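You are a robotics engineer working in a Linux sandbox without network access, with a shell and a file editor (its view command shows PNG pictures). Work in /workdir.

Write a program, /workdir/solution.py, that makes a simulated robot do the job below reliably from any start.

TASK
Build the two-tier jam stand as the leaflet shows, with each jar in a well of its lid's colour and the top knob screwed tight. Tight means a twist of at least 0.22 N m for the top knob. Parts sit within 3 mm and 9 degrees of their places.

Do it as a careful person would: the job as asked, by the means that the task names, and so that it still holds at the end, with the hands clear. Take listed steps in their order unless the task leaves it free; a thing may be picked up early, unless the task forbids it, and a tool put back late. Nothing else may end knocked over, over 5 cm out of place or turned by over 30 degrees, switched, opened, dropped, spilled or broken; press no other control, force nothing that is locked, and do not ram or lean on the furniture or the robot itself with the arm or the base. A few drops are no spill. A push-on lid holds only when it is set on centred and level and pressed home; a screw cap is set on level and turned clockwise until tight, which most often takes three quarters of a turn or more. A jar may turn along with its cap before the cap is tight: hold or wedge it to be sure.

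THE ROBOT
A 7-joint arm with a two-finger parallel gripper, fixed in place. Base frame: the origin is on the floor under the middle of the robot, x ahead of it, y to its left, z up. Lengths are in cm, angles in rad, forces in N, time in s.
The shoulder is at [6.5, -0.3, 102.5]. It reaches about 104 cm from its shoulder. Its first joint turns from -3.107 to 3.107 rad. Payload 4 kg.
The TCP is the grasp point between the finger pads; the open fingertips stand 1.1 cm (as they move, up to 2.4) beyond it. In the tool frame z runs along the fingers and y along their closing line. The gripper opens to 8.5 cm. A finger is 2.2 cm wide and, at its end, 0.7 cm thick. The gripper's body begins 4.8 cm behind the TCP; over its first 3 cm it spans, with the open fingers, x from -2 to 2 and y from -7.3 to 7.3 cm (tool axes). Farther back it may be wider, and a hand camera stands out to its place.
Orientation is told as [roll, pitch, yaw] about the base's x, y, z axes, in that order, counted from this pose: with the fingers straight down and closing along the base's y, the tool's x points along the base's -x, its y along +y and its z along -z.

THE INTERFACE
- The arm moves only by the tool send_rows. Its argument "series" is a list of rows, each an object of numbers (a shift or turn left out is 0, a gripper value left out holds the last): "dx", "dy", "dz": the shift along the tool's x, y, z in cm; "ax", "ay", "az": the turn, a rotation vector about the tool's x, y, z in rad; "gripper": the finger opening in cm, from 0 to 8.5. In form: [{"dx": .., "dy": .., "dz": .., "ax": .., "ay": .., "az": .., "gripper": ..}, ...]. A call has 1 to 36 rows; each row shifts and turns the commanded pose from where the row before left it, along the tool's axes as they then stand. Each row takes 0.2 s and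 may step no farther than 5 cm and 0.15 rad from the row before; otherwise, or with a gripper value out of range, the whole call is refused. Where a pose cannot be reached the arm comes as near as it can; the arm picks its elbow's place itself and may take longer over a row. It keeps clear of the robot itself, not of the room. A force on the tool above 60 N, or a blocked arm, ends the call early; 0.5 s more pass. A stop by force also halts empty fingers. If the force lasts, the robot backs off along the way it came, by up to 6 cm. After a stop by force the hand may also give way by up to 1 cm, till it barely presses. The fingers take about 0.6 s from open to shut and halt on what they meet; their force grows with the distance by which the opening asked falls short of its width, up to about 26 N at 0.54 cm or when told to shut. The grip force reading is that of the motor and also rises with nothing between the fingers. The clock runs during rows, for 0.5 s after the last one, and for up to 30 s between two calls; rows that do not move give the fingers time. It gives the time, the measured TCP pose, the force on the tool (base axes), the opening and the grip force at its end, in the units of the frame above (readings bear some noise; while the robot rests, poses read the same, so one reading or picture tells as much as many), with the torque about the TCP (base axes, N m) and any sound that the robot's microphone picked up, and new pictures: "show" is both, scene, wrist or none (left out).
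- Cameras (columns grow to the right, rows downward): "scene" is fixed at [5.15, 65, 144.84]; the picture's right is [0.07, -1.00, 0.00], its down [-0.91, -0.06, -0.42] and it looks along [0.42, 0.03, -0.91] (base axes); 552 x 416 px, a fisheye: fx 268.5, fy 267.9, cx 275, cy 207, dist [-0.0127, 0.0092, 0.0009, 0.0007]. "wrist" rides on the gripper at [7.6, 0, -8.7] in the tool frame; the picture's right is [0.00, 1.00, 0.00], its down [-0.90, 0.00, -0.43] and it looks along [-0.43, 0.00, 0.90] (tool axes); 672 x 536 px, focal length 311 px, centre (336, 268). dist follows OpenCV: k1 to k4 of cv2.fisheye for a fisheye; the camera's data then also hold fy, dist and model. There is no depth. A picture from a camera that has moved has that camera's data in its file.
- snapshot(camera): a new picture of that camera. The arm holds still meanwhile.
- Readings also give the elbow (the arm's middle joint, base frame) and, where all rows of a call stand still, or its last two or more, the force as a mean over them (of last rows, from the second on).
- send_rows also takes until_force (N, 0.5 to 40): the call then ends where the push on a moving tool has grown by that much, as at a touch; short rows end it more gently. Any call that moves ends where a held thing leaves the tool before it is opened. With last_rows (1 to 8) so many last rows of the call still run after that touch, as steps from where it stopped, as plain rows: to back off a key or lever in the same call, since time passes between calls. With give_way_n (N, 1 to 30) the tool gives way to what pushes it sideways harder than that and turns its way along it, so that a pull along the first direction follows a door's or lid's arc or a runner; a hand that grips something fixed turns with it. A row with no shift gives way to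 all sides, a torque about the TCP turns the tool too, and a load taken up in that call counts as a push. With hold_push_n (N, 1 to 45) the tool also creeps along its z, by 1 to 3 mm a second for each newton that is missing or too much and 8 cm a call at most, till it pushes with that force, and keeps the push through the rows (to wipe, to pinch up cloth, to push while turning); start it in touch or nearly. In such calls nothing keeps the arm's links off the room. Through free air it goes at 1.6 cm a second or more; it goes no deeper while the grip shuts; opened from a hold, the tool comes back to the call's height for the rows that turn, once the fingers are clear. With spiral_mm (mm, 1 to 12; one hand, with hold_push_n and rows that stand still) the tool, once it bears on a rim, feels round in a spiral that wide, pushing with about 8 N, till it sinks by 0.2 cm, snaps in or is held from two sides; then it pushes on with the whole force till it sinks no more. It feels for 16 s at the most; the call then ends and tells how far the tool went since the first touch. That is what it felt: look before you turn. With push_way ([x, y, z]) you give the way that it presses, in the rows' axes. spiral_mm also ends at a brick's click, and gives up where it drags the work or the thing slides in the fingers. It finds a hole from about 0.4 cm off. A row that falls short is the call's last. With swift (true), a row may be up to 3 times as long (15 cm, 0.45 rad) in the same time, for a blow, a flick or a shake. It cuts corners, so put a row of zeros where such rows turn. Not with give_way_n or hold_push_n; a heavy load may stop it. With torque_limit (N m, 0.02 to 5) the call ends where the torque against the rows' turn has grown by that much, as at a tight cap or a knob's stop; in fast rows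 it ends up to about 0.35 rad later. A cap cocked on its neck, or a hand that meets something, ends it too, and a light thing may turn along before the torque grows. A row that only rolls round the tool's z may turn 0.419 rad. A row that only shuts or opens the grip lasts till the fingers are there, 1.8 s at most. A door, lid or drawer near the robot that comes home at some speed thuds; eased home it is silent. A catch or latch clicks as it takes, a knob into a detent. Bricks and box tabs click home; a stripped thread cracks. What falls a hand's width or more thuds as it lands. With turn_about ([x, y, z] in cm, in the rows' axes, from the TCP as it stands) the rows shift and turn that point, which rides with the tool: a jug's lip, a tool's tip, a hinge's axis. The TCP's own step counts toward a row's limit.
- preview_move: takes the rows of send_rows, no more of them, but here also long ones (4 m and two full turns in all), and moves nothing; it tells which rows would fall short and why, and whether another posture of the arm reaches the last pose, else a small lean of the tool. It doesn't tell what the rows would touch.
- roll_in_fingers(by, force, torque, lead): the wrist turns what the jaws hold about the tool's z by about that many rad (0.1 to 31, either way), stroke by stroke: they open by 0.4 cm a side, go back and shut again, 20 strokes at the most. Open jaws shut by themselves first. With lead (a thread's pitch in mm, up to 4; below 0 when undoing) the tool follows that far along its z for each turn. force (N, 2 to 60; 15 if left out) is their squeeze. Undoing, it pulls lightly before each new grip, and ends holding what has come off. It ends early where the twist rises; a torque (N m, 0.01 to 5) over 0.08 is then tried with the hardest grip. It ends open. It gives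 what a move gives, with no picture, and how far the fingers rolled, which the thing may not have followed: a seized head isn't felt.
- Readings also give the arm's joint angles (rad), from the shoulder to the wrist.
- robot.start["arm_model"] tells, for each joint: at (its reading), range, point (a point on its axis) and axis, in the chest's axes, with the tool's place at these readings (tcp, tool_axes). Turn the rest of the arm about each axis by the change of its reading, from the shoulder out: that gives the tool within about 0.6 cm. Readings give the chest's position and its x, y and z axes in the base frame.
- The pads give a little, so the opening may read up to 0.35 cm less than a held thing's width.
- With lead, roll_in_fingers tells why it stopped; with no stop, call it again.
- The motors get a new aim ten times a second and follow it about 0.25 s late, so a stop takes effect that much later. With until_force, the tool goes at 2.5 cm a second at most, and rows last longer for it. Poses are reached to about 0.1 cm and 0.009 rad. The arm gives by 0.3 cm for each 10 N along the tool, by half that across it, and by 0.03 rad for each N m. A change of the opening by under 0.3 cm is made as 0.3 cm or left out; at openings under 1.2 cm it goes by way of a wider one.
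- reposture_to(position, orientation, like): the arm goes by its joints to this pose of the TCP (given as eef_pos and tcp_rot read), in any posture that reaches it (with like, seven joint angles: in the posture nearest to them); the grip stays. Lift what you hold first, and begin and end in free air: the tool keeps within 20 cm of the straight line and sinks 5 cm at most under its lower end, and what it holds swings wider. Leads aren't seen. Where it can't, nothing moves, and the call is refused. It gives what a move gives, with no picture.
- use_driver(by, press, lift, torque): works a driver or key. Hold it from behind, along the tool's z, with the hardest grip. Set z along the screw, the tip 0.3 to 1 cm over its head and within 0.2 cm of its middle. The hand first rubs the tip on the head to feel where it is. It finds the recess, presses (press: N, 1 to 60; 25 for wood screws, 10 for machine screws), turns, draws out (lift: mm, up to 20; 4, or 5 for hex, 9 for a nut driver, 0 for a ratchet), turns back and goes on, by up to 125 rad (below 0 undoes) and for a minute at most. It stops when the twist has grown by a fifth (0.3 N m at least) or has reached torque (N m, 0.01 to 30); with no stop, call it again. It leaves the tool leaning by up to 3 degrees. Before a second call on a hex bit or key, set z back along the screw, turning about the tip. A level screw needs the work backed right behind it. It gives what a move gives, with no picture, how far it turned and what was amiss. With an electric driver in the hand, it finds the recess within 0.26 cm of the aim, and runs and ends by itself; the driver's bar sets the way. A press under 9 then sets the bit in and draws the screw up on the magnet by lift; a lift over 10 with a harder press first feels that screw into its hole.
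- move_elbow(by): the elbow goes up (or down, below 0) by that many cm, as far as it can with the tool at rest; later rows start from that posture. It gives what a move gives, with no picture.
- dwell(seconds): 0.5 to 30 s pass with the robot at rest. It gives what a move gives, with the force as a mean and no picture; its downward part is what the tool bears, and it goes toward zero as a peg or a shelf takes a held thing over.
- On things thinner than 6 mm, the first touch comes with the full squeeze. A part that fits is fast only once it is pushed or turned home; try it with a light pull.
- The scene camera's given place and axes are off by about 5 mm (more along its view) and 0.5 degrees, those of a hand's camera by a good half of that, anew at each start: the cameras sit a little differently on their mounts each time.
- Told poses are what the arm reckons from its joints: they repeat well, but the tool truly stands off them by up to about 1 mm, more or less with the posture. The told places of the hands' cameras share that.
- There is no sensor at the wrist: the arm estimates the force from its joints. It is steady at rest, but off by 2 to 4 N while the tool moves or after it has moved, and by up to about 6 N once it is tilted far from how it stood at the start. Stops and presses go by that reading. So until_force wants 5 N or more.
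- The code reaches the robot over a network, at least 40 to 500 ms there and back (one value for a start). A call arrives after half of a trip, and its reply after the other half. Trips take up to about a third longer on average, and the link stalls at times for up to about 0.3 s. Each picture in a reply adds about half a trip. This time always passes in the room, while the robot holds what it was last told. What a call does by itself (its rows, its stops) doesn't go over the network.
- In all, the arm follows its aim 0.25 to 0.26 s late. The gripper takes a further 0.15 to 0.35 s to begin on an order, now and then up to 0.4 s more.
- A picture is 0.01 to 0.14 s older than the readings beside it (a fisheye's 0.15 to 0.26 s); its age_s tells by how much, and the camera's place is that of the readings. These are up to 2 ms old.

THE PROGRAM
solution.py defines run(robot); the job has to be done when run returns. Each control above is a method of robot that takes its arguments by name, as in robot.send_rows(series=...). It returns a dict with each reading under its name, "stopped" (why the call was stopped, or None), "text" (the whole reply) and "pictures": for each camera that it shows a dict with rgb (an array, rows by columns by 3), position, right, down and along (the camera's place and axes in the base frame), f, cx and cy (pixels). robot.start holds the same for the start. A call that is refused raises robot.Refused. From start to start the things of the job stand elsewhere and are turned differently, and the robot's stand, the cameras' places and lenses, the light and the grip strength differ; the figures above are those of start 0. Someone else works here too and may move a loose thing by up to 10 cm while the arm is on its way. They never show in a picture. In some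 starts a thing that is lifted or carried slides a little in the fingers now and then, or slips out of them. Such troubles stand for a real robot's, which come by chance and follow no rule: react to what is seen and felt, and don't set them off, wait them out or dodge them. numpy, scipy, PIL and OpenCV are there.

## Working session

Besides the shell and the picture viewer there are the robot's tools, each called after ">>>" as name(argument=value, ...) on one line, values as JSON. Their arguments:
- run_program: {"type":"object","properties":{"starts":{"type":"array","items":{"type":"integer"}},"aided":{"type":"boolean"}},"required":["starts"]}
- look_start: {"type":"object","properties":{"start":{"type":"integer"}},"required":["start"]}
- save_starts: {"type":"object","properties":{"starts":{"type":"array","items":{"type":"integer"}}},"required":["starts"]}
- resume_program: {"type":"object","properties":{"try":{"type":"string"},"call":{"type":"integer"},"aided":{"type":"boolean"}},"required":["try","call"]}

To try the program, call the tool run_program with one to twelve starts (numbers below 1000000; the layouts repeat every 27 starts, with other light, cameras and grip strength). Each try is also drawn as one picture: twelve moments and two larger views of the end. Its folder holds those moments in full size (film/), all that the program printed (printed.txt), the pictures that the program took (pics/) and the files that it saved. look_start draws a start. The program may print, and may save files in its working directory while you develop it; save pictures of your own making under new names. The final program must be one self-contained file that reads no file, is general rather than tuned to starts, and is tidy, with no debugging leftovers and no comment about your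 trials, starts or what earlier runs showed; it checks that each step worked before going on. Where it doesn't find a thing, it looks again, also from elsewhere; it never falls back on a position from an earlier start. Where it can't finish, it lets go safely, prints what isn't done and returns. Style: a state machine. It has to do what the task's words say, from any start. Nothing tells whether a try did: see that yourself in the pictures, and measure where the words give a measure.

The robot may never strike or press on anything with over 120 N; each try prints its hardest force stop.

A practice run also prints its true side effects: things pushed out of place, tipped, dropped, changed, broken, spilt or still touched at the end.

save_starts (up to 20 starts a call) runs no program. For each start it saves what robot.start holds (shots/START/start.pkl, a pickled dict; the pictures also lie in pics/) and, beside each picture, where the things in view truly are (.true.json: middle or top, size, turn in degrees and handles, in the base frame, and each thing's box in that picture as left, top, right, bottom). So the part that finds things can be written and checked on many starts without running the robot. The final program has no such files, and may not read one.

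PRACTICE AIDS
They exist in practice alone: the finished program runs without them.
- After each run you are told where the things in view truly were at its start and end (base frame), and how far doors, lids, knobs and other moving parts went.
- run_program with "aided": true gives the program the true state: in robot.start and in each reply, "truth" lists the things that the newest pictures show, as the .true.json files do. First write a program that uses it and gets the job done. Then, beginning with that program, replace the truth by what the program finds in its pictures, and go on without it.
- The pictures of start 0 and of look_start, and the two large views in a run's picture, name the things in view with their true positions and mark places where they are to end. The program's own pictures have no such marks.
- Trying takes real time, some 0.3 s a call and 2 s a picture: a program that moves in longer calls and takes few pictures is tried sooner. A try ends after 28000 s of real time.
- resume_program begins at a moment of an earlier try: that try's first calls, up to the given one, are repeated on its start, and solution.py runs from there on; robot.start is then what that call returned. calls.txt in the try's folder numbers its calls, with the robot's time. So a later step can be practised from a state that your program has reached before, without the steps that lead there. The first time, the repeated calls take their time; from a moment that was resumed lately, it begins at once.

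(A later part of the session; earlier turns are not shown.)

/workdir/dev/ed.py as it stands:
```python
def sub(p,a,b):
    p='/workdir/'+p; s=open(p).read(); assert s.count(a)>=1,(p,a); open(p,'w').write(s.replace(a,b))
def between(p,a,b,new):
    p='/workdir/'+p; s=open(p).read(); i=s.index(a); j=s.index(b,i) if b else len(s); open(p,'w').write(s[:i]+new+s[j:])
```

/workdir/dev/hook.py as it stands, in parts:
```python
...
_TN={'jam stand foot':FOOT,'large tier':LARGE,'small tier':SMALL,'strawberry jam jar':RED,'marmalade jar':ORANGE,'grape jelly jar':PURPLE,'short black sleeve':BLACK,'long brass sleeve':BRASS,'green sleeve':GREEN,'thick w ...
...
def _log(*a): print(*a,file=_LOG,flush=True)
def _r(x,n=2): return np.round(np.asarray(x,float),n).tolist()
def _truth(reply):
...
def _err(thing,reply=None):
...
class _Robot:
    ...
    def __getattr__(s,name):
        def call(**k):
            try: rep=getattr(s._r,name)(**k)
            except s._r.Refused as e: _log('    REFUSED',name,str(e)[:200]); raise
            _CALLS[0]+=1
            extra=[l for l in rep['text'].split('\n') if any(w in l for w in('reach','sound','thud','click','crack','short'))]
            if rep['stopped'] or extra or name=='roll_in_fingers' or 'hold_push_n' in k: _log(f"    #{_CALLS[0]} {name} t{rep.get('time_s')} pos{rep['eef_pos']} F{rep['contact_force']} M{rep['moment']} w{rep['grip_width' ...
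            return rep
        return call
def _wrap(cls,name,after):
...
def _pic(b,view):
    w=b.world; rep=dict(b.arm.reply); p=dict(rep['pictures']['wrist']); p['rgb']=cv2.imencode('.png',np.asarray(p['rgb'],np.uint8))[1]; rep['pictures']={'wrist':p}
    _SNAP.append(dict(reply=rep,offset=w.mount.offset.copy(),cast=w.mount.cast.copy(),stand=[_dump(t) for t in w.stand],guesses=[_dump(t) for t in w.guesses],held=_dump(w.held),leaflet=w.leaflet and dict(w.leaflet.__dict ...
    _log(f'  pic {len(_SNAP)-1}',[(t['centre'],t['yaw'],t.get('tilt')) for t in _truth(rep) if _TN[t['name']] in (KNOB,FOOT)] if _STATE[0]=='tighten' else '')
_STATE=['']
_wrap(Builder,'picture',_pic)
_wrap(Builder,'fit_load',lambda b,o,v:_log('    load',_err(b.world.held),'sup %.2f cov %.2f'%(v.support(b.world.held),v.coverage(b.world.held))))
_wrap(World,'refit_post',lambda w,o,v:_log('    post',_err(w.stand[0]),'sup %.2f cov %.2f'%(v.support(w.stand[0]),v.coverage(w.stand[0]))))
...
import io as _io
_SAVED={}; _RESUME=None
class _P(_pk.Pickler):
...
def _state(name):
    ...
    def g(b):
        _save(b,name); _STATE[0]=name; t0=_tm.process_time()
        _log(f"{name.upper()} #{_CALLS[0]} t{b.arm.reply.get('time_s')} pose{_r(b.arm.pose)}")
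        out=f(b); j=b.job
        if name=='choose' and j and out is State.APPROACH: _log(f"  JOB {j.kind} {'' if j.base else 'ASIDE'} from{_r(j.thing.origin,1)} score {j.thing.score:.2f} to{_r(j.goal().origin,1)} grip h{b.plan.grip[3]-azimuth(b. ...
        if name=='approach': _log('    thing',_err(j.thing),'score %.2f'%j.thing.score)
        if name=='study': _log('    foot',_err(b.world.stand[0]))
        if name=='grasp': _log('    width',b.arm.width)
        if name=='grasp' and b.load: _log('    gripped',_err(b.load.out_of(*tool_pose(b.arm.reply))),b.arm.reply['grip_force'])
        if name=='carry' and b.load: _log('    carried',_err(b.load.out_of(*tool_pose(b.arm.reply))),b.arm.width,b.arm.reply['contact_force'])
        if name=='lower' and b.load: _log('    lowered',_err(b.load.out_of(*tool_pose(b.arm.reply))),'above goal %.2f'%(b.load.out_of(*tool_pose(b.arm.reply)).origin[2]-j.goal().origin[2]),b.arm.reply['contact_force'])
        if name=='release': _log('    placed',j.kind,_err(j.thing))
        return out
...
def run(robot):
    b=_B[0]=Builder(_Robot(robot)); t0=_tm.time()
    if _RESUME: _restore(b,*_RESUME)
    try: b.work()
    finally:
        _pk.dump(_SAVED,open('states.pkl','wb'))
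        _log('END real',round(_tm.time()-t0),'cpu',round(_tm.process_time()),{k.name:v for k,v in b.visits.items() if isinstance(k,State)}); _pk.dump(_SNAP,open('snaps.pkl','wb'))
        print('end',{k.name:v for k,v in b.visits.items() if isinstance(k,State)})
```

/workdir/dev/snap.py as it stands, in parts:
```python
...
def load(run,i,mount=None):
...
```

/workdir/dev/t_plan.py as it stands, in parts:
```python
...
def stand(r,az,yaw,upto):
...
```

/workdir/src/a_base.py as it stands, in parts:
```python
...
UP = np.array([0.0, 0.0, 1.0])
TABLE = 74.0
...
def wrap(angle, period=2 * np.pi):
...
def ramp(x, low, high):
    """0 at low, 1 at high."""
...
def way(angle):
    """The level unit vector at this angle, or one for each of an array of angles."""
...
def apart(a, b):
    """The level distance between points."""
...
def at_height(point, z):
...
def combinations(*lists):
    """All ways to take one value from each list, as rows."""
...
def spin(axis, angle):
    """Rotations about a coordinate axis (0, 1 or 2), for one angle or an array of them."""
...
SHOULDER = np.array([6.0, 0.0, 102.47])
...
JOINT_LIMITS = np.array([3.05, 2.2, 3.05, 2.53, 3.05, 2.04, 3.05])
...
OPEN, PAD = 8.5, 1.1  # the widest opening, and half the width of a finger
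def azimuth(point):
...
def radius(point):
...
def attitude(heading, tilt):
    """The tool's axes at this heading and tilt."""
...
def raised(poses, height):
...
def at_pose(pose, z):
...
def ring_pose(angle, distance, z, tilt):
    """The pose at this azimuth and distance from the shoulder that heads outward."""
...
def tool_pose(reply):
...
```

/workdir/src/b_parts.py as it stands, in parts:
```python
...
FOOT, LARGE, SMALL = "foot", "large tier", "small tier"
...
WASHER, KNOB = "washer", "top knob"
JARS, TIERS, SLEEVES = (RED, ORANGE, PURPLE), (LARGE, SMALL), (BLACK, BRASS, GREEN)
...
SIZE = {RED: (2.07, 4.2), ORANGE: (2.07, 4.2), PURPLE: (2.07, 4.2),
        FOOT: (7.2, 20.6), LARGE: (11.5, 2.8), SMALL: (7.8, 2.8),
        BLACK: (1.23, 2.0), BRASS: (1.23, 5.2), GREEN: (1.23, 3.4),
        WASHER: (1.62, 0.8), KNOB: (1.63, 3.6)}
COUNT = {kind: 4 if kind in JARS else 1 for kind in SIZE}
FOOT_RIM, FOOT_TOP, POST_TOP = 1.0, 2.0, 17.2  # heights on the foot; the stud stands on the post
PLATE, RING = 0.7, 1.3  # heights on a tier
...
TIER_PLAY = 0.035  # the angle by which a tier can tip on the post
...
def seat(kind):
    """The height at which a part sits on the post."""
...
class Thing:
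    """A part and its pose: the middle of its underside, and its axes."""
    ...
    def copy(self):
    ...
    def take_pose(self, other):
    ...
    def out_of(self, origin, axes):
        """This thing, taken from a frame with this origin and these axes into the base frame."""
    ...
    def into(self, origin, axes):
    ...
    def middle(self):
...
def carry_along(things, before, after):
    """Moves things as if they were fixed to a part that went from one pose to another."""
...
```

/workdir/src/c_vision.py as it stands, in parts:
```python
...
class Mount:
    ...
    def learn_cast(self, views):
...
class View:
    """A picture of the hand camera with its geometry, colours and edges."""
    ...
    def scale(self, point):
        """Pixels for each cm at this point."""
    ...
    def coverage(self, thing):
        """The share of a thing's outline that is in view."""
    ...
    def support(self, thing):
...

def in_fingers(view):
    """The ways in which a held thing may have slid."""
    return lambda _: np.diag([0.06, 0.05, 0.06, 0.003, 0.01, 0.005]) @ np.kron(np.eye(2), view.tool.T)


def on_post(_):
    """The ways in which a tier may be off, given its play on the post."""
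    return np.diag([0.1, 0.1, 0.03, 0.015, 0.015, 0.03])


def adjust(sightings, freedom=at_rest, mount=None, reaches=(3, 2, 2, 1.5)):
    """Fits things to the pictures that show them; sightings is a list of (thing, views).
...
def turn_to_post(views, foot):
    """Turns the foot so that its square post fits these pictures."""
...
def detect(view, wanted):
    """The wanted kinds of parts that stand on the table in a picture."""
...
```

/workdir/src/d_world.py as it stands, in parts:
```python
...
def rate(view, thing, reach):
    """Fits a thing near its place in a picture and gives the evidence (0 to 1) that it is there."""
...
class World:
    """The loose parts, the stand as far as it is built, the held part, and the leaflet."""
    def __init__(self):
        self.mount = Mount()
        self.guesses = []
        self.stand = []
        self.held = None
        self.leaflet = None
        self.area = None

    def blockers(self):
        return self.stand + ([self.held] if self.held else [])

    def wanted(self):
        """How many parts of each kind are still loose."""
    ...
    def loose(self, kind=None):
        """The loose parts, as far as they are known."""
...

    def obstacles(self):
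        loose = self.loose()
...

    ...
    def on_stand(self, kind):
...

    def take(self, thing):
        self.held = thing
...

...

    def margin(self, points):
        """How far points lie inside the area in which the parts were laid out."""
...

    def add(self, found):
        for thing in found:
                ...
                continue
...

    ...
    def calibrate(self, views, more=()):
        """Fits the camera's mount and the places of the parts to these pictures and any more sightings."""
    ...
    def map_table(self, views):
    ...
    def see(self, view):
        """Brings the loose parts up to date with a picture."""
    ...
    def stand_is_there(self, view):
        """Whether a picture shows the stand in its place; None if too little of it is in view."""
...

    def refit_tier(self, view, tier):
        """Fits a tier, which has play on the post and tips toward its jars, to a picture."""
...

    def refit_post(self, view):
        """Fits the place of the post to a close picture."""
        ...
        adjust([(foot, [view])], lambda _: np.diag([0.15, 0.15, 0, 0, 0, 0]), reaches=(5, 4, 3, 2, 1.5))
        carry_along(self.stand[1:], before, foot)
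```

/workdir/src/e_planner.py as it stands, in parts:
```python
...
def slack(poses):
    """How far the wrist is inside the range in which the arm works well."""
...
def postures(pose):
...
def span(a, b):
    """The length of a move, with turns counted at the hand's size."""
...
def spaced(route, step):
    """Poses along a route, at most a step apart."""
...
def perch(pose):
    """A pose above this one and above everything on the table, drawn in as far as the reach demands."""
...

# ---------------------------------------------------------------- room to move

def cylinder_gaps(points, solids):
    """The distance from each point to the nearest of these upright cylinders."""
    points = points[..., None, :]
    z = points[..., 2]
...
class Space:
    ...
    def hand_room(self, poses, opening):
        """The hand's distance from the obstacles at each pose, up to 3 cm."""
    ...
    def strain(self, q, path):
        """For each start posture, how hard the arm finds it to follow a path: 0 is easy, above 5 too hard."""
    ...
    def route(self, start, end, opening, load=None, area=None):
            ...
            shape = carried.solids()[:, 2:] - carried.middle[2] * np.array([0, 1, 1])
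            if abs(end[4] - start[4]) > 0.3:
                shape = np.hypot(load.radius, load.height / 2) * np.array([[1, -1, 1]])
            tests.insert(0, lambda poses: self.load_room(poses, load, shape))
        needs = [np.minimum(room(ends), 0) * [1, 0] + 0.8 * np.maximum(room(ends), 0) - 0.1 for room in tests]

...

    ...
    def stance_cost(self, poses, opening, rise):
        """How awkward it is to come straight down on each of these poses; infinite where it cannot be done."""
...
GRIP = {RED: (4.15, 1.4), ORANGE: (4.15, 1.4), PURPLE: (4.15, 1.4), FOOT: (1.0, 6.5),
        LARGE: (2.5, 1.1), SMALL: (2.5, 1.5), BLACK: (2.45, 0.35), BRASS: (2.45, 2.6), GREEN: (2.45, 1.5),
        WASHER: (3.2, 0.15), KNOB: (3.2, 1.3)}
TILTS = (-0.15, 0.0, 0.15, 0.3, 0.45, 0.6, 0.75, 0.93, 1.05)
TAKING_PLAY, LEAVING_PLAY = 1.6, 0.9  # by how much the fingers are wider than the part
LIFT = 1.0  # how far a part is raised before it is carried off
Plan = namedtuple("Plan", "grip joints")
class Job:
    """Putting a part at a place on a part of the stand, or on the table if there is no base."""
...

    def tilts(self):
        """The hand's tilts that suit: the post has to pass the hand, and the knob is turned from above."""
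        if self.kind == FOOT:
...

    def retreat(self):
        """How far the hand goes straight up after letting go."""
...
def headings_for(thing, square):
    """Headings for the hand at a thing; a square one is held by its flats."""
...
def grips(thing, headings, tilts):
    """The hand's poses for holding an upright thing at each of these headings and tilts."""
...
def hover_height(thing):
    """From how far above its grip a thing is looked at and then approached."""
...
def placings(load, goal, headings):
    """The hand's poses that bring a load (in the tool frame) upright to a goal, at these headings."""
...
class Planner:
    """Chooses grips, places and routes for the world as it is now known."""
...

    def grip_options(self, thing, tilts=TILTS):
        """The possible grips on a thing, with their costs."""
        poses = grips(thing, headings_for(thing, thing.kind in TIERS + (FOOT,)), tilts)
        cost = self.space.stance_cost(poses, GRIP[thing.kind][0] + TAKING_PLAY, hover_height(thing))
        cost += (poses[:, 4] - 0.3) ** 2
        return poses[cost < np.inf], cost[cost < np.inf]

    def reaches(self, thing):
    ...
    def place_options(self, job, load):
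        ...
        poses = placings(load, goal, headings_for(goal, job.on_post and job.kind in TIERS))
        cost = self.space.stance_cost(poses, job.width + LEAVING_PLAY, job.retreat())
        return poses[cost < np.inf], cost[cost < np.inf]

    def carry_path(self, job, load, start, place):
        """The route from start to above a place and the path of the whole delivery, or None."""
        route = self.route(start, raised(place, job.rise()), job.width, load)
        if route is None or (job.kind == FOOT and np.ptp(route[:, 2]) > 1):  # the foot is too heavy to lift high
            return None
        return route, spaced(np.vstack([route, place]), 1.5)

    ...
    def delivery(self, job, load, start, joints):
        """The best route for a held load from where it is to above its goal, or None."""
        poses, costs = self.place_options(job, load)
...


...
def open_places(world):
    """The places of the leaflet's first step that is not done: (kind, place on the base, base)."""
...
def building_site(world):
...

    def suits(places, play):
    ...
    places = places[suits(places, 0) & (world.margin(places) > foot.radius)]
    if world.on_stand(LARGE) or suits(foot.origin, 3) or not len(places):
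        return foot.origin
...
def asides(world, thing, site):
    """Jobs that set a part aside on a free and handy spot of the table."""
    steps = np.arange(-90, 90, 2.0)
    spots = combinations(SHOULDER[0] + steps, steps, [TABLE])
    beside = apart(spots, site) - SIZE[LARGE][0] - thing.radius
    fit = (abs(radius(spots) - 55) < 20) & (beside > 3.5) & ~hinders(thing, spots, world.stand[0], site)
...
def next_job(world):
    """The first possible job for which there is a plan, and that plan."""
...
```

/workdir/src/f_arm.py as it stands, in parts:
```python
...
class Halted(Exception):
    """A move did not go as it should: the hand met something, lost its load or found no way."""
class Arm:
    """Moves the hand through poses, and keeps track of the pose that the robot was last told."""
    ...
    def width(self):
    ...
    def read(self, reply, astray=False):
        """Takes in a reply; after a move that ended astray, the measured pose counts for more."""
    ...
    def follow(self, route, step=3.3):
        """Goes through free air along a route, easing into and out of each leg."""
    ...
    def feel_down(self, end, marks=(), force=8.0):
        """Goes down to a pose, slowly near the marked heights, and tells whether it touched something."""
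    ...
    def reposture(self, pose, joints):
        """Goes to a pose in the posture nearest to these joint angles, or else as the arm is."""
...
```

View /workdir/pics/a.png

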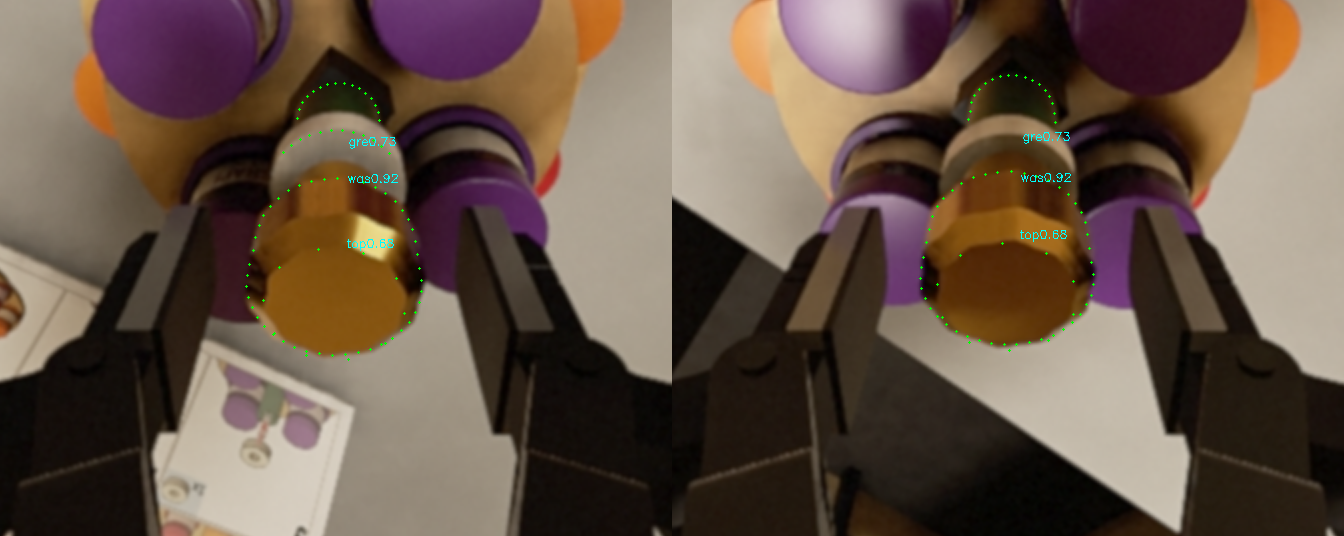

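```bash
cd /workdir && cp -r src src_v15 && python - <<'EOF'
exec(open('/workdir/dev/ed.py').read())
P='src/e_planner.py'
sub(P,'''            if abs(end[4] - start[4]) > 0.3:
                shape = np.hypot(load.radius, load.height / 2) * np.array([[1, -1, 1]])
''','''            if abs(end[4] - start[4]) > 0.3:
                shape = np.hypot(load.radius, load.height / 2) * np.array([[1, -1, 1]])
            shape[:, 1] -= SLIDE * (load.kind != FOOT)
''')
sub(P,'''# ---------------------------------------------------------------- room to move
''','''# ---------------------------------------------------------------- room to move

SLIDE = 1.8  # room that is left under a load, in case it slides down in the fingers

''')
sub(P,'''    def tilts(self):
''','''    def stopover(self, place):
        """The pose near a place at which the carrying ends, and from which load and goal are looked at."""
        above = raised(place, self.rise())
        if not self.on_post:
            return raised(above, SLIDE if self.base else 0.0)
        turns = np.array([0, -0.5, 0.5, -1.0, 1.0])
        options = above - np.pad(way(place[3] + turns), ((0, 0), (0, 2))) * (1.45 * self.thing.radius + 2.4)
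        return options[np.argmax(np.minimum(slack(options), 3) - abs(turns))]

    def leeway(self):
        """How far above its goal the part may come to a stop and still have arrived."""
        if self.kind == FOOT or (self.kind == KNOB and self.on_post):
            return 1.25
        return 0.25 if self.base and not self.on_post else 0.6

    def tilts(self):
''')
sub(P,'''        """The route from start to above a place and the path of the whole delivery, or None."""
        route = self.route(start, raised(place, job.rise()), job.width, load)
''','''        """The route from start to the stopover for a place and the path of the whole delivery, or None."""
        end = job.stopover(place)
        route = self.route(start, end, job.width, load) if slack(end) > 0 else None
''')
sub(P,"spaced(np.vstack([route, place]), 1.5)","spaced(np.vstack([route, raised(place, job.rise()), place]), 1.5)")
sub(P,'''    def grip_options(self, thing, tilts=TILTS):
        """The possible grips on a thing, with their costs."""
        poses = grips(thing, headings_for(thing, thing.kind in TIERS + (FOOT,)), tilts)
        cost = self.space.stance_cost(poses, GRIP[thing.kind][0] + TAKING_PLAY, hover_height(thing))
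        cost += (poses[:, 4] - 0.3) ** 2
        return poses[cost < np.inf], cost[cost < np.inf]
''','''    def stances(self, poses, opening, rise):
        """The possible ones of these poses with their costs; one that has failed before costs more."""
        cost = self.space.stance_cost(poses, opening, rise)
        cost += sum(3 * ramp(span(failed, poses), 10, 0) for failed in self.world.failed)
        return poses[cost < np.inf], cost[cost < np.inf]

    def grip_options(self, thing, tilts=TILTS):
        """The possible grips on a thing, with their costs."""
        poses = grips(thing, headings_for(thing, thing.kind in TIERS + (FOOT,)), tilts)
        poses, cost = self.stances(poses, GRIP[thing.kind][0] + TAKING_PLAY, hover_height(thing))
        return poses, cost + (poses[:, 4] - 0.3) ** 2
''')
sub(P,'''        cost = self.space.stance_cost(poses, job.width + LEAVING_PLAY, job.retreat())
        return poses[cost < np.inf], cost[cost < np.inf]
''','''        return self.stances(poses, job.width + LEAVING_PLAY, job.retreat())
''')
sub(P,'''"""The best route for a held load from where it is to above its goal, or None."""''','''"""The best route for a held load from where it is to the stopover at its goal, or None."""''')
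sub(P,'''    steps = np.arange(-90, 90, 2.0)
    spots = combinations(SHOULDER[0] + steps, steps, [TABLE])
    beside =''','''    if world.handled[thing] > 2:
        return
    steps = np.arange(-90, 90, 2.0)
    spots = combinations(SHOULDER[0] + steps, steps, [TABLE])
    beside =''')
sub(P,'''    if world.on_stand(LARGE) or suits(foot.origin, 3) or not len(places):''','''    if world.on_stand(LARGE) or suits(foot.origin, 3) or world.handled[foot] > 2 or not len(places):''')

W='src/d_world.py'
sub(W,'''        self.area = None

''','''        self.area = None
        self.handled = Counter()  # how often each part was taken up
        self.failed = []  # poses of the hand that did not work

''')
sub(W,'''    def obstacles(self):''','''    def missing(self):
        """How many loose parts of each kind are not found."""
        return self.wanted() - Counter(thing.kind for thing in self.loose())

    def obstacles(self):''')
between(W,'''    def take(self, thing):''','''    def margin(self, points):''','''    def forget(self, thing):
        self.guesses = [t for t in self.guesses if apart(t.middle, thing.middle) > thing.radius]
        self.stand = [t for t in self.stand if t is not thing]

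    def take(self, thing):
        self.forget(thing)
        self.held = thing
        self.handled[thing] += 1

    def put(self, thing, on_stand):
        self.held = None
        (self.stand if on_stand else self.guesses).append(thing)

''')
sub(W,'''    def refit_tier(self, view, tier):''','''    def refit_load(self, view):
        """Fits the held part, which may have slid, to a picture and gives the support."""
        held, fits = self.held, []
        before, slides = held.origin, np.arange(-0.6, 2.7, 0.1)
        for slide in np.vstack([np.outer(slides, -UP), np.outer(slides, view.tool[:, 2])]):
            held.origin = before + slide
            match = view.match(held, combinations(*[(-2, 0, 2)] * 2)).max()
            fits.append((match - 0.08 * ramp(np.linalg.norm(slide), 0, 0.8), held.origin))
        best = max(fits, key=lambda fit: fit[0])[1]
        slid = np.linalg.norm(best - before) > 0.35
        held.origin = best if slid else before
        adjust([(held, [view])], in_fingers(view, slid), reaches=(7, 5, 3, 2, 1.5))
        return view.support(held)

    def refit_knob(self, view, knob):
        """Fits the height of the knob on its thread to a close picture and gives the support."""
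        def match(z):
            knob.origin = at_height(self.stand[0].origin, z)
            return view.match(knob, combinations(*[(-2, 0, 2)] * 2)).max()

        match(max(seat(KNOB) + np.arange(-0.9, 1.8, 0.1), key=match))
        adjust([(knob, [view])], lambda _: np.diag([0.05, 0.05, 0.3, 0, 0, 0]))
        return view.support(knob)

    def confirms(self, view, part):
        """Whether a picture shows a part of the stand where it is meant to be."""
        steps = np.linspace(-0.4, 0.4, 13) * view.scale(part.middle)
        return bool(view.match(part, combinations(steps, steps), 150).max() > (0.4 if part.kind in JARS else 0.25))

    def check_jars(self, views):
        """Counts a jar as loose again if these pictures don't show it down in its well."""
        for jar in [thing for thing in self.stand if thing.kind in JARS]:
            seen = [view for view in views if view.coverage(jar) > 0.5]
            nominal = jar.copy()
            adjust([(jar, seen)], lambda _: np.diag([0.3, 0.3, 0.3, 0.04, 0.04, 0]), reaches=(6, 4, 3, 2, 1.5))
            jar.score = max((view.support(jar) for view in seen), default=1.0)
            if jar.score < 0.35 or apart(jar.middle, nominal.middle) > 0.6 or jar.middle[2] > nominal.middle[2] + 0.4:
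                self.forget(jar)
                self.guesses.append(jar)
            else:
                jar.take_pose(nominal)

    def refit_tier(self, view, tier):''')
V='src/c_vision.py'
between(V,'def in_fingers(view):','def on_post(_):','''def in_fingers(view, slid):
    """The ways in which a held thing may be off, more so once it has slid."""
    spread = [0.2, 0.05, 0.2, 0.003, 0.04, 0.01] if slid else [0.06, 0.05, 0.06, 0.003, 0.01, 0.005]
    return lambda _: np.diag(spread) @ np.kron(np.eye(2), view.tool.T)


''')
EOF
cat > src/g_task.py <<'EOF'


# ---------------------------------------------------------------- the state machine

State = Enum("State", "SURVEY SEARCH STUDY FIND_STAND CHOOSE APPROACH GRASP CARRY ALIGN LOWER "
                      "RELEASE CHECK TIGHTEN INSPECT RECOVER GIVE_UP DONE")

# How often a state may come up while the stand does not grow; the others may 40 times.
PATIENCE = {State.SURVEY: 3, State.SEARCH: 6, State.STUDY: 8, State.FIND_STAND: 6,
            State.TIGHTEN: 16, State.INSPECT: 5, State.RECOVER: 10}

WIDEST_AZIMUTH = 1.75
SURVEY_RINGS = ((50.0, 108.0, 0.6), (31.0, 108.0, 0.3))  # distance, height, tilt
NUDGES = ((0, 0, 0), (0, 0, 0.08), (0, 0, -0.08), (0.17, 0, 0), (-0.17, 0, 0), (0, 0.17, 0), (0, -0.17, 0),
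          (0, 0, 0.16), (0, 0, -0.16))  # shifts and turns to try when a part does not go in
TIGHT, PITCH = 0.32, 1.25  # the knob's twist in N m, and its thread's pitch in mm


class Builder:
    """Each state is a method that does one step, checks it and names the state that follows."""

    def __init__(self, robot):
        self.robot, self.arm, self.world = robot, Arm(robot), World()
        self.visits = Counter()
        self.views = []  # the pictures on which the camera is calibrated
        self.job = self.plan = None
        self.load = None  # the held part, in the tool frame
        self.source = None  # where it was taken from
        self.heading = 0.0  # the hand's heading for setting it down
        self.misses = 0  # failed attempts to set it down
        self.alarms = 0  # how often the stand seemed to be gone during this step
        self.twists = 0  # how often the seated knob has stood the full twist
        self.sought = Counter()  # what the last search did not find
        self.studied, self.inspected = False, True

    def work(self):
        state, built = State.SURVEY, 0
        while state is not State.DONE:
            if len(self.world.stand) > built and state is State.CHOOSE:
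                self.visits, built = Counter(), len(self.world.stand)
            self.visits[state] += 1
            if self.visits[state] > PATIENCE.get(state, 40):
                state = State.GIVE_UP
            try:
                state = getattr(self, state.name.lower())()
            except (Halted, self.robot.Refused) as trouble:
                print(f"{state.name}: {trouble}")
                state = State.DONE if state is State.GIVE_UP else State.RECOVER

    # ------------------------------------------------------------ moves and looks

    def route_to(self, pose):
        return Planner(self.world).route(self.arm.pose, pose, self.arm.width, self.load)

    def go(self, pose):
        """Goes to a pose by a free route."""
        route = self.route_to(pose)
        if route is None:
            raise Halted("there is no free route")
        self.arm.follow(route, 2.5 if self.load else 3.3)

    def rise(self):
        """Goes up until the hand is above everything."""
        start, end = self.arm.pose, perch(self.arm.pose)
        route = self.route_to(end)
        self.arm.follow([at_pose(start, end[2]), end] if route is None else route)

    def swing(self, pose, joints=None):
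        """Goes to a pose above everything, in this posture or the plainest one."""
        if joints is None:
            options = postures(pose)
            joints = options[np.argmin(abs(options[:, [2, 4]]).sum(1) + 9 * (abs(options) > JOINT_LIMITS).any(1))]
        self.rise()
        self.arm.reposture(pose, joints)

    def picture(self):
        view = View(self.arm.picture(), self.world.mount)
        if self.load:
            self.world.held.take_pose(self.load.out_of(view.tcp, view.tool))
        view.blockers = self.world.blockers()
        return view

    def look(self):
        view = self.picture()
        self.world.see(view)
        return view

    def peer(self, point, turn, distance, height, tilt):
        """Looks at a point from some distance before it, heading off the outward direction by turn."""
        heading, planner = azimuth(point) + turn, Planner(self.world)
        pose = np.array([*at_height(point - distance * way(heading), height), heading, tilt])
        route = planner.easy_route(self.arm.pose, pose, self.arm.joints) if span(self.arm.pose, pose) < 40 else None
        if route is None:
            self.swing(perch(pose))
            route = planner.easy_route(self.arm.pose, pose, self.arm.joints)
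        if route is not None:
            self.arm.follow(route)
        return self.look()

    def holding(self):
        return abs(self.arm.width - self.job.width) < 0.45

    def stand_is_gone(self, view):
        """Whether a picture lacks the stand; a doubt that keeps coming to nothing is set aside."""
        if self.world.stand_is_there(view) is not False or self.alarms > 2:
            return False
        self.world.find_stand(view)
        self.alarms, self.studied = self.alarms + 1, False
        return True

    # ------------------------------------------------------------ finding things

    def survey(self):
        """Sweeps the table both ways from where the hand is, until no parts lie ahead."""
        world, arm = self.world, self.arm
        begin = float(np.clip(azimuth(arm.point), -1.3, 1.3))
        arm.follow([at_pose(arm.pose, 111.0)])
        for direction in (1, -1):
            for step, angle in enumerate(direction * np.arange(direction * begin, WIDEST_AZIMUTH, 0.27)):
                self.swing(ring_pose(angle, *SURVEY_RINGS[(step + (direction < 0)) % 2]))
                self.views.append(self.picture())
                world.mount.learn_cast(self.views)
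                world.add(detect(self.views[-1], SIZE))
                ahead = [t for t in world.loose() if t.score > 0.5 and direction * (azimuth(t.origin) - angle) > -0.1]
                if step and not ahead and self.visits[State.SURVEY] == 1:
                    break
        if len(world.loose()) < 8:
            return State.SURVEY
        world.calibrate(self.views)
        world.map_table(self.views)
        return State.CHOOSE

    def search(self):
        """Looks for missing parts, first below the hand and then all over the table, each time from new sides."""
        world, count = self.world, self.visits[State.SEARCH]
        spot, spots = at_height(self.arm.point, TABLE), world.lookouts(count)
        height = 88.0 if count > 1 and world.stand else 100.0
        while True:
            view = self.peer(spot, 0.5 * (-1) ** (count + len(spots)), 6, height, 0.6)
            if world.stand and self.stand_is_gone(view):
                return State.FIND_STAND
            if not spots or not world.missing():
                break
            spot = spots.pop(int(np.argmin(apart(spots, spot))))
        self.sought = world.missing()
        return State.CHOOSE

    def study(self):
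        """Looks at the post from three sides, to learn its place and turn and to calibrate the camera."""
        world = self.world
        foot, views = world.stand[0], []
        for turn, height, tilt in ((-0.7, 97.0, 0.93), (0.0, 102.0, 0.6), (0.7, 97.0, 0.93)):
            views.append(self.peer(foot.origin, turn, 8, height, tilt))
            if self.stand_is_gone(views[-1]):
                return State.FIND_STAND
        before = foot.copy()
        if self.views:
            world.calibrate(self.views + views, [(foot, views)])
        adjust([(foot, views)], reaches=(5, 3, 2, 1.5))
        if not world.on_stand(LARGE):
            turn_to_post(views, foot)
        shift_along(world.stand[1:], before, foot)
        self.views, self.studied = [], True
        return State.CHOOSE

    def find_stand(self):
        """Looks for the stand from high up, after someone has moved it."""
        world, count = self.world, self.visits[State.FIND_STAND]
        self.rise()
        view = self.peer(world.stand[0].origin, 0.25 * (count // 2) * (-1) ** count, 14, 108.0, 0.6)
        return State.CHOOSE if world.stand_is_there(view) or world.find_stand(view) else State.FIND_STAND

    # ------------------------------------------------------------ one transfer

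    def choose(self):
        """Decides what is to be done next."""
        world = self.world
        world.stand = world.stand or world.loose(FOOT)
        if not world.stand or world.missing() - self.sought:
            return State.SEARCH
        if not self.studied:
            return State.STUDY
        places = open_places(world)
        if not places and self.twists < 2:
            return State.TIGHTEN
        if not self.inspected and (not places or places[0][0] not in JARS):
            return State.INSPECT
        if not places:
            self.rise()
            print("The stand is built, with each jar in its well and the knob tight.")
            return State.DONE
        self.job, self.plan = next_job(world)
        return State.APPROACH if self.job else State.SEARCH

    def approach(self):
        """Goes to above the part, looking again on the way, since it may have been moved."""
        world, thing, grip = self.world, self.job.thing, self.plan.grip
        planned = thing.copy()
        self.swing(perch(grip), self.plan.joints)
        self.arm.grip(OPEN)
        for stage in range(4):
            view = self.look()
            if self.stand_is_gone(view):
                return State.FIND_STAND
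            before = thing.copy()
            if thing.kind != FOOT and view.coverage(thing) > 0.4 and rate(view, thing, 0.9) < 0.3:
                thing.take_pose(before)
                thing.score = 0.0 if stage else thing.score
            if apart(thing.origin, planned.origin) > 1.5 or thing not in world.obstacles():
                return State.CHOOSE
            target = grip + np.array([*(thing.origin - planned.origin), 0, 0])
            if thing.kind in TIERS:
                target[3] += wrap(thing.yaw - planned.yaw, np.pi / 2)
                target = grips(thing, target[3:4], grip[4:])[0]
            if stage and apart(target, self.arm.pose) < 0.6:
                self.plan = Plan(target, self.plan.joints)
                return State.GRASP
            self.go(raised(target, hover_height(thing)))
        return State.RECOVER

    def grasp(self):
        """Takes the part and raises it a little, if the fingers shut at its width."""
        world, arm, job, grip = self.world, self.arm, self.job, self.plan.grip
        thing, hover = job.thing, raised(grip, hover_height(job.thing))
        arm.grip(job.width + TAKING_PLAY)
        arm.follow([hover])
        if not arm.feel_down(grip, force=9):
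            arm.grip(0)
        if not self.holding():
            world.failed.append(grip)
            arm.grip(job.width + TAKING_PLAY)
            arm.follow([hover])
            return State.CHOOSE
        self.source, self.misses = thing.origin.copy(), 0
        self.load = thing.into(*tool_pose(arm.reply))
        self.load.origin[1] = 0.0
        world.take(thing)
        arm.follow([raised(grip, LIFT)], 1.0)
        return State.CARRY

    def carry(self):
        """Takes the load to its goal, or back to where it was if the goal has proved too hard."""
        arm = self.arm
        if self.misses > 3:
            self.turn_back()
        route = Planner(self.world).delivery(self.job, self.load, arm.pose, arm.joints)
        if route is None:
            raise Halted("there is no way to the place")
        self.heading = route[-1, 3]
        arm.follow(route, 2.5)
        return State.LOWER if self.job.kind == FOOT else State.ALIGN

    def turn_back(self):
        self.world.failed.append(self.plan.grip)
        self.job, self.misses, self.studied = Job(self.job.thing, self.source), 0, False

    def placing(self, nudge=(0, 0, 0)):
        """The hand's pose that brings the load to its goal, shifted and turned by a nudge."""
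        job, heading = self.job, self.heading
        goal = job.goal()
        if job.on_post and job.kind in TIERS:
            held = self.load.out_of(np.zeros(3), attitude(heading, self.arm.pose[4]))
            heading += wrap(goal.yaw - held.yaw, np.pi / 2)
        elif job.base and not job.on_post:  # a tier tips under the jar that is set on it
            goal.origin[2] = job.base.origin[2] + PLATE - TIER_PLAY * apart(goal.origin, job.base.origin)
        goal.origin[:2] += nudge[:2]
        return placings(self.load, goal, np.array([heading + nudge[2]]))[0]

    def align(self):
        """Looks at the load and its goal in one picture, and brings the one above the other."""
        world, arm, job = self.world, self.arm, self.job
        for _ in range(3):
            view = self.picture()
            if not self.holding():
                return State.RECOVER
            world.refit_load(view)
            self.load = world.held.into(view.tcp, view.tool)
            if job.base and self.stand_is_gone(view):
                self.turn_back()
                return State.CARRY
            if job.on_post:
                world.refit_post(view)
            elif job.base:
                world.refit_tier(view, job.base)
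            above = raised(self.placing(), job.rise())
            far = span(arm.pose, above) > 0.6
            level = max(above[2], arm.pose[2])
            arm.follow([at_pose(arm.pose, level), at_pose(above, level), above], 1.5)
            if not far or job.on_post or not job.base:
                break
        return State.LOWER

    def lower(self):
        """Feels the load down to its goal; after a first miss it also tries small shifts and turns."""
        job, arm = self.job, self.arm
        for nudge in NUDGES[:None if self.misses else 1]:
            place = self.placing(nudge)
            marks = [place[2] + TABLE + z - seat(job.kind) for z in (SIZE[FOOT][1], POST_TOP)] if job.on_post else []
            arm.follow([at_pose(place, arm.pose[2])], 1.0)
            arm.feel_down(raised(place, 0.03), marks)
            if not self.holding():
                return State.RECOVER
            if arm.pose[2] - place[2] < job.leeway():
                return State.TIGHTEN if job.kind == KNOB and job.on_post else State.RELEASE
            arm.follow([raised(arm.pose, 0.6)], 1.0)
        self.misses += 1
        arm.follow([at_pose(arm.pose, max(arm.pose[2], place[2] + job.rise()))], 1.5)
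        return State.CARRY

    def settle(self):
        """Counts the load as standing at its goal."""
        world, job = self.world, self.job
        thing, goal = job.thing, job.goal()
        if thing.radius > 5:
            goal.axes = spin(2, self.load.out_of(*tool_pose(self.arm.reply)).yaw)
        thing.take_pose(goal)
        self.load, self.alarms = None, 0
        if thing.kind == FOOT:
            world.held, world.stand, self.studied = None, [thing] + world.stand, False
            shift_along(world.stand[1:], Thing(FOOT, self.source), thing)
        else:
            world.put(thing, job.base is not None)
        self.inspected &= not (job.base and thing.kind in JARS + (KNOB,))

    def release(self):
        arm, job = self.arm, self.job
        self.settle()
        arm.grip(job.width + LEAVING_PLAY)
        arm.follow([raised(arm.pose, job.retreat())], 2.0)
        return State.CHECK

    def check(self):
        """Makes sure that the part is on the stand, if need be by looking from other sides."""
        world, thing = self.world, self.job.thing
        view = self.look()
        if not self.job.base or world.confirms(view, thing):
            return State.CHOOSE
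        for turn in (-1.2, 1.2):
            if world.confirms(self.peer(thing.origin, turn, 12, thing.origin[2] + 12, 0.93), thing):
                return State.CHOOSE
        world.forget(thing)
        return State.CHOOSE

    # ------------------------------------------------------------ finishing and mishaps

    def twist(self, angle):
        """Turns the knob stroke by stroke, and tells whether it stopped at the full twist."""
        reply = self.robot.roll_in_fingers(by=angle, lead=PITCH * np.sign(angle), torque=TIGHT, force=25)
        self.arm.read(reply, True)
        return "twist" in (reply["stopped"] or "")

    def tighten(self):
        """Screws the knob down a stretch; it is tight once it sits on the washer and stands the twist."""
        world, arm = self.world, self.arm
        if self.load:
            self.settle()
        else:
            pose = grips(world.on_stand(KNOB), arm.pose[3:4], [0.0])[0]
            if span(arm.pose, pose) > 3:
                self.swing(perch(pose))
                arm.grip(GRIP[KNOB][0] + TAKING_PLAY)
            arm.follow([at_pose(pose, max(arm.pose[2], pose[2])), pose], 1.0)
        knob, resists = world.on_stand(KNOB), self.twist(14.0)
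        if world.refit_knob(self.picture(), knob) < 0.25:
            world.forget(knob)
        elif resists and knob.origin[2] > seat(KNOB) + 0.35:
            self.twist(-6.0)
        else:
            self.twists = self.twists + 1 if resists else 0
        return State.CHOOSE

    def inspect(self):
        """Looks at the stand from three sides, to see that every jar is down in its well."""
        world = self.world
        foot, views = world.stand[0], []
        top = max(thing.origin[2] + thing.height for thing in world.stand[1:])
        for turn, distance, height, tilt in ((-1.3, 15, 5, 0.93), (0.0, 9, 12, 0.6), (1.3, 15, 5, 0.93)):
            views.append(self.peer(foot.origin, turn, distance, top + height, tilt))
            if self.stand_is_gone(views[-1]):
                return State.FIND_STAND
        world.check_jars(views)
        self.inspected = True
        return State.CHOOSE

    def recover(self):
        """Goes on after a move that went wrong, with the load or without it."""
        world, arm, job = self.world, self.arm, self.job
        if world.area is None:
            return State.SURVEY
        if not self.load:
            world.failed += [self.plan.grip] if self.plan else []
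            self.rise()
            return State.CHOOSE
        arm.grip(0)
        if self.holding():
            self.misses += 2
            world.failed.append(self.placing())
            arm.follow([raised(arm.pose, 0.0 if job.kind == FOOT else 1.5)], 1.0)
            return State.CARRY
        where = self.load.out_of(arm.point, arm.axes).origin
        print(f"The {job.kind} has slipped out of the fingers.")
        if job.kind == FOOT:
            self.job = Job(job.thing, at_height(where, TABLE))
        if apart(where, self.job.goal().origin) < 0.6:
            return State.RELEASE
        self.load = world.held = None
        self.sought = Counter()
        return State.SEARCH

    def give_up(self):
        """Tells what is not done, sets a load down and takes the hand clear."""
        world, arm = self.world, self.arm
        left = [f"{count} x {kind}" for kind, count in (Counter(COUNT) - Counter(t.kind for t in world.stand)).items()]
        print("Not done:", "; ".join(["not on the stand: " + ", ".join(left)] * bool(left)
                                     + ["the knob is not tight"] * (self.twists < 2)
                                     + ["not all jars were seen in their wells"] * (not self.inspected)))
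        if self.load:
            back = Job(self.job.thing, self.source)
            route = Planner(world).delivery(back, self.load, arm.pose, arm.joints)
            if route is not None:
                arm.follow(route, 2.5)
            arm.feel_down(at_pose(arm.pose, TABLE + 2))
            arm.grip(back.width + LEAVING_PLAY)
            self.load = world.held = None
        self.rise()
        return State.DONE


def run(robot):
    Builder(robot).work()
EOF
python - <<'EOF'
exec(open('/workdir/dev/ed.py').read())
P='/workdir/src/e_planner.py'
sub(P,'''    def stances(self, poses, opening, rise):''','''    def easy_route(self, start, end, joints):
        """A route for the empty hand to a roomy pose that the arm can follow from this posture, or None."""
        if slack(end) < 0.5 or self.space.hand_room(end[None], OPEN)[0] < 1.5:
            return None
        route = self.route(start, end, OPEN)
        return route if route is not None and self.space.strain(joints[None], spaced(route, 1.5))[0] < 5 else None

    def stances(self, poses, opening, rise):''')
B='/workdir/src/b_parts.py'
open(B,'a').write('''

def shift_along(things, before, after):
    """Shifts things by as much as a part went from one pose to another."""
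    for thing in things:
        thing.origin = thing.origin + after.origin - before.origin
''')
W='/workdir/src/d_world.py'
sub(W,'''    def add(self, found):''','''    def lookouts(self, count):
        """Spots all over the area of the parts, others for each count."""
        steps = np.arange(-100, 100, 20.0) + 7.5 * count % 20
        spots = combinations(steps, steps, [TABLE])
        return list(spots[(self.margin(spots) > -8) & (radius(spots) > 25)])

    def add(self, found):''')
sub(W,'''        carry_along(self.stand[1:], before, foot)''','''        shift_along(self.stand[1:], before, foot)''')
H='/workdir/dev/hook.py'
sub(H,'''_wrap(Builder,'fit_load',lambda b,o,v:_log('    load',_err(b.world.held),'sup %.2f cov %.2f'%(v.support(b.world.held),v.coverage(b.world.held))))''',
'''_wrap(World,'refit_load',lambda w,o,v:_log('    load',_err(w.held),'sup %.2f cov %.2f'%(o,v.coverage(w.held)),'slid %.2f'%np.linalg.norm(_B[0].load.out_of(v.tcp,v.tool).origin-w.held.origin)))
_wrap(World,'refit_knob',lambda w,o,v,k:_log('    knob z %.2f sup %.2f'%(k.origin[2],o)))
_wrap(World,'confirms',lambda w,o,v,t:_log('    confirms',o,t.kind,_err(t),'sup %.2f cov %.2f'%(v.support(t),v.coverage(t))))
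_wrap(World,'find_stand',lambda w,o,v:_log('    find_stand',o,_err(w.stand[0])))
_wrap(World,'check_jars',lambda w,o,v:_log('    jars',[round(float(t.score),2) for t in w.stand if t.kind in JARS],'loose',[(t.kind,_r(t.origin),round(float(t.score),2)) for t in w.guesses if t.origin[2]>75]))
def _odd(rep): return [(_TN[t['name']],t['centre'],t.get('tilt')) for t in _truth(rep) if (t.get('tilt') or 0)>6]''')
sub(H,'''[(t['centre'],t['yaw'],t.get('tilt')) for t in _truth(rep) if _TN[t['name']] in (KNOB,FOOT)] if _STATE[0]=='tighten' else '')''','''*(['ODD',_odd(rep)] if _odd(rep) else []))''')
sub(H,"rep['text'][:400].replace('\\n',' | ') if name=='roll_in_fingers' or 'hold_push_n' in k else ''","rep['text'][rep['text'].find('chest axes')+60:][:400].replace('\\n',' | ') if name=='roll_in_fingers' or 'hold_push_n' in k else ''")
sub(H,'''        if name=='release': _log('    placed',j.kind,_err(j.thing))''','''        if name=='search': _log('    missing',dict(b.world.missing()))
        _ALL[name]+=1''')
sub(H,"_SAVED={}; _RESUME=None","_SAVED={}; _RESUME=None; _ALL=Counter()")
sub(H,"{k.name:v for k,v in b.visits.items() if isinstance(k,State)}); _pk.dump","dict(_ALL)); _pk.dump")
sub(H,"print('end',{k.name:v for k,v in b.visits.items() if isinstance(k,State)})","print('end',{k:v for k,v in _ALL.items() if k in('search','study','grasp','lower','recover','tighten','inspect','find_stand')})")
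sub(H,"        _log(f\"{name.upper()} #","        if name=='recover' and b.load: _log('    truth of load',_err(b.load.out_of(*tool_pose(b.arm.reply))),'load at',_r(b.load.out_of(*tool_pose(b.arm.reply)).origin,1))\n        _log(f\"{name.upper()} #")
EOF
cat build.sh; grep -n "area" src/e_planner.py; cat dev/t_sim.py
```

```text
#!/bin/sh
cd /workdir; cat src/[a-z]_*.py > solution.py; for f in "$@"; do cat dev/$f.py >> solution.py; done; python -c "import solution" && wc -l solution.py
85:def route_options(start, end, low, area):
100:        cost += 25 * np.maximum(4 - area(vias), 0)[which] * (which >= 5)
172:    def route(self, start, end, opening, load=None, area=None):
191:        routes = route_options(start, end, bool(load), area)
exec(open('/workdir/dev/data.py').read())
WS=pickle.load(open('/workdir/dev/worlds.pkl','rb'))
def world(s):
    d=WS[s]; w=World(); w.area=d['area']; w.leaflet=Leaflet.__new__(Leaflet); w.leaflet.__dict__=d['leaflet']
    w.guesses=[Thing(*t) for t in d['things'] if w.leaflet.distance(t[1])>1]
    for t in true_things(s):
        if Counter(x.kind for x in w.guesses)[t.kind]<COUNT[t.kind] and all(apart(x.origin,t.origin)>2 for x in w.guesses): t.score=.8; w.guesses.append(t)
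    f=w.loose(FOOT)[0]; w.guesses.remove(f); w.stand=[f]; f.axes=[t for t in true_things(s) if t.kind==FOOT][0].axes
    return w
for s in (map(int,sys.argv[1:]) if sys.argv[1:] else WS):
    w=world(s); out=[]; T0=time.time()
    print(s,'foot r',round(float(radius(w.stand[0].origin))),'missing',dict(w.wanted()-Counter(t.kind for t in w.loose())))
    for n in range(32):
        if not open_places(w): break
        t0=time.time(); job,plan=next_job(w)
        if not job: out.append('STUCK '+open_places(w)[0][0]+str([(round(float(radius(t.origin))),round(float(apart(t.origin,w.stand[0].origin)))) for t in w.loose(open_places(w)[0][0])])); break
        out.append(f"{'' if job.base else '*'}{job.kind[:3]}(r{radius(job.thing.origin):.0f} h{plan.grip[3]-azimuth(plan.grip):.1f} t{plan.grip[4]:.2f} {time.time()-t0:.0f}s)")
        g=job.goal()
        if not job.base: g.axes=job.thing.axes
        job.thing.take_pose(g)
        if job.base: w.guesses.remove(job.thing); w.stand.append(job.thing)
    print('  ',' '.join(out),round(time.time()-T0),flush=True)Traceback (most recent call last):
  File "<stdin>", line 3, in <module>
  File "<string>", line 2, in sub
FileNotFoundError: [Errno 2] No such file or directory: '/workdir//workdir/src/e_planner.py'
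```

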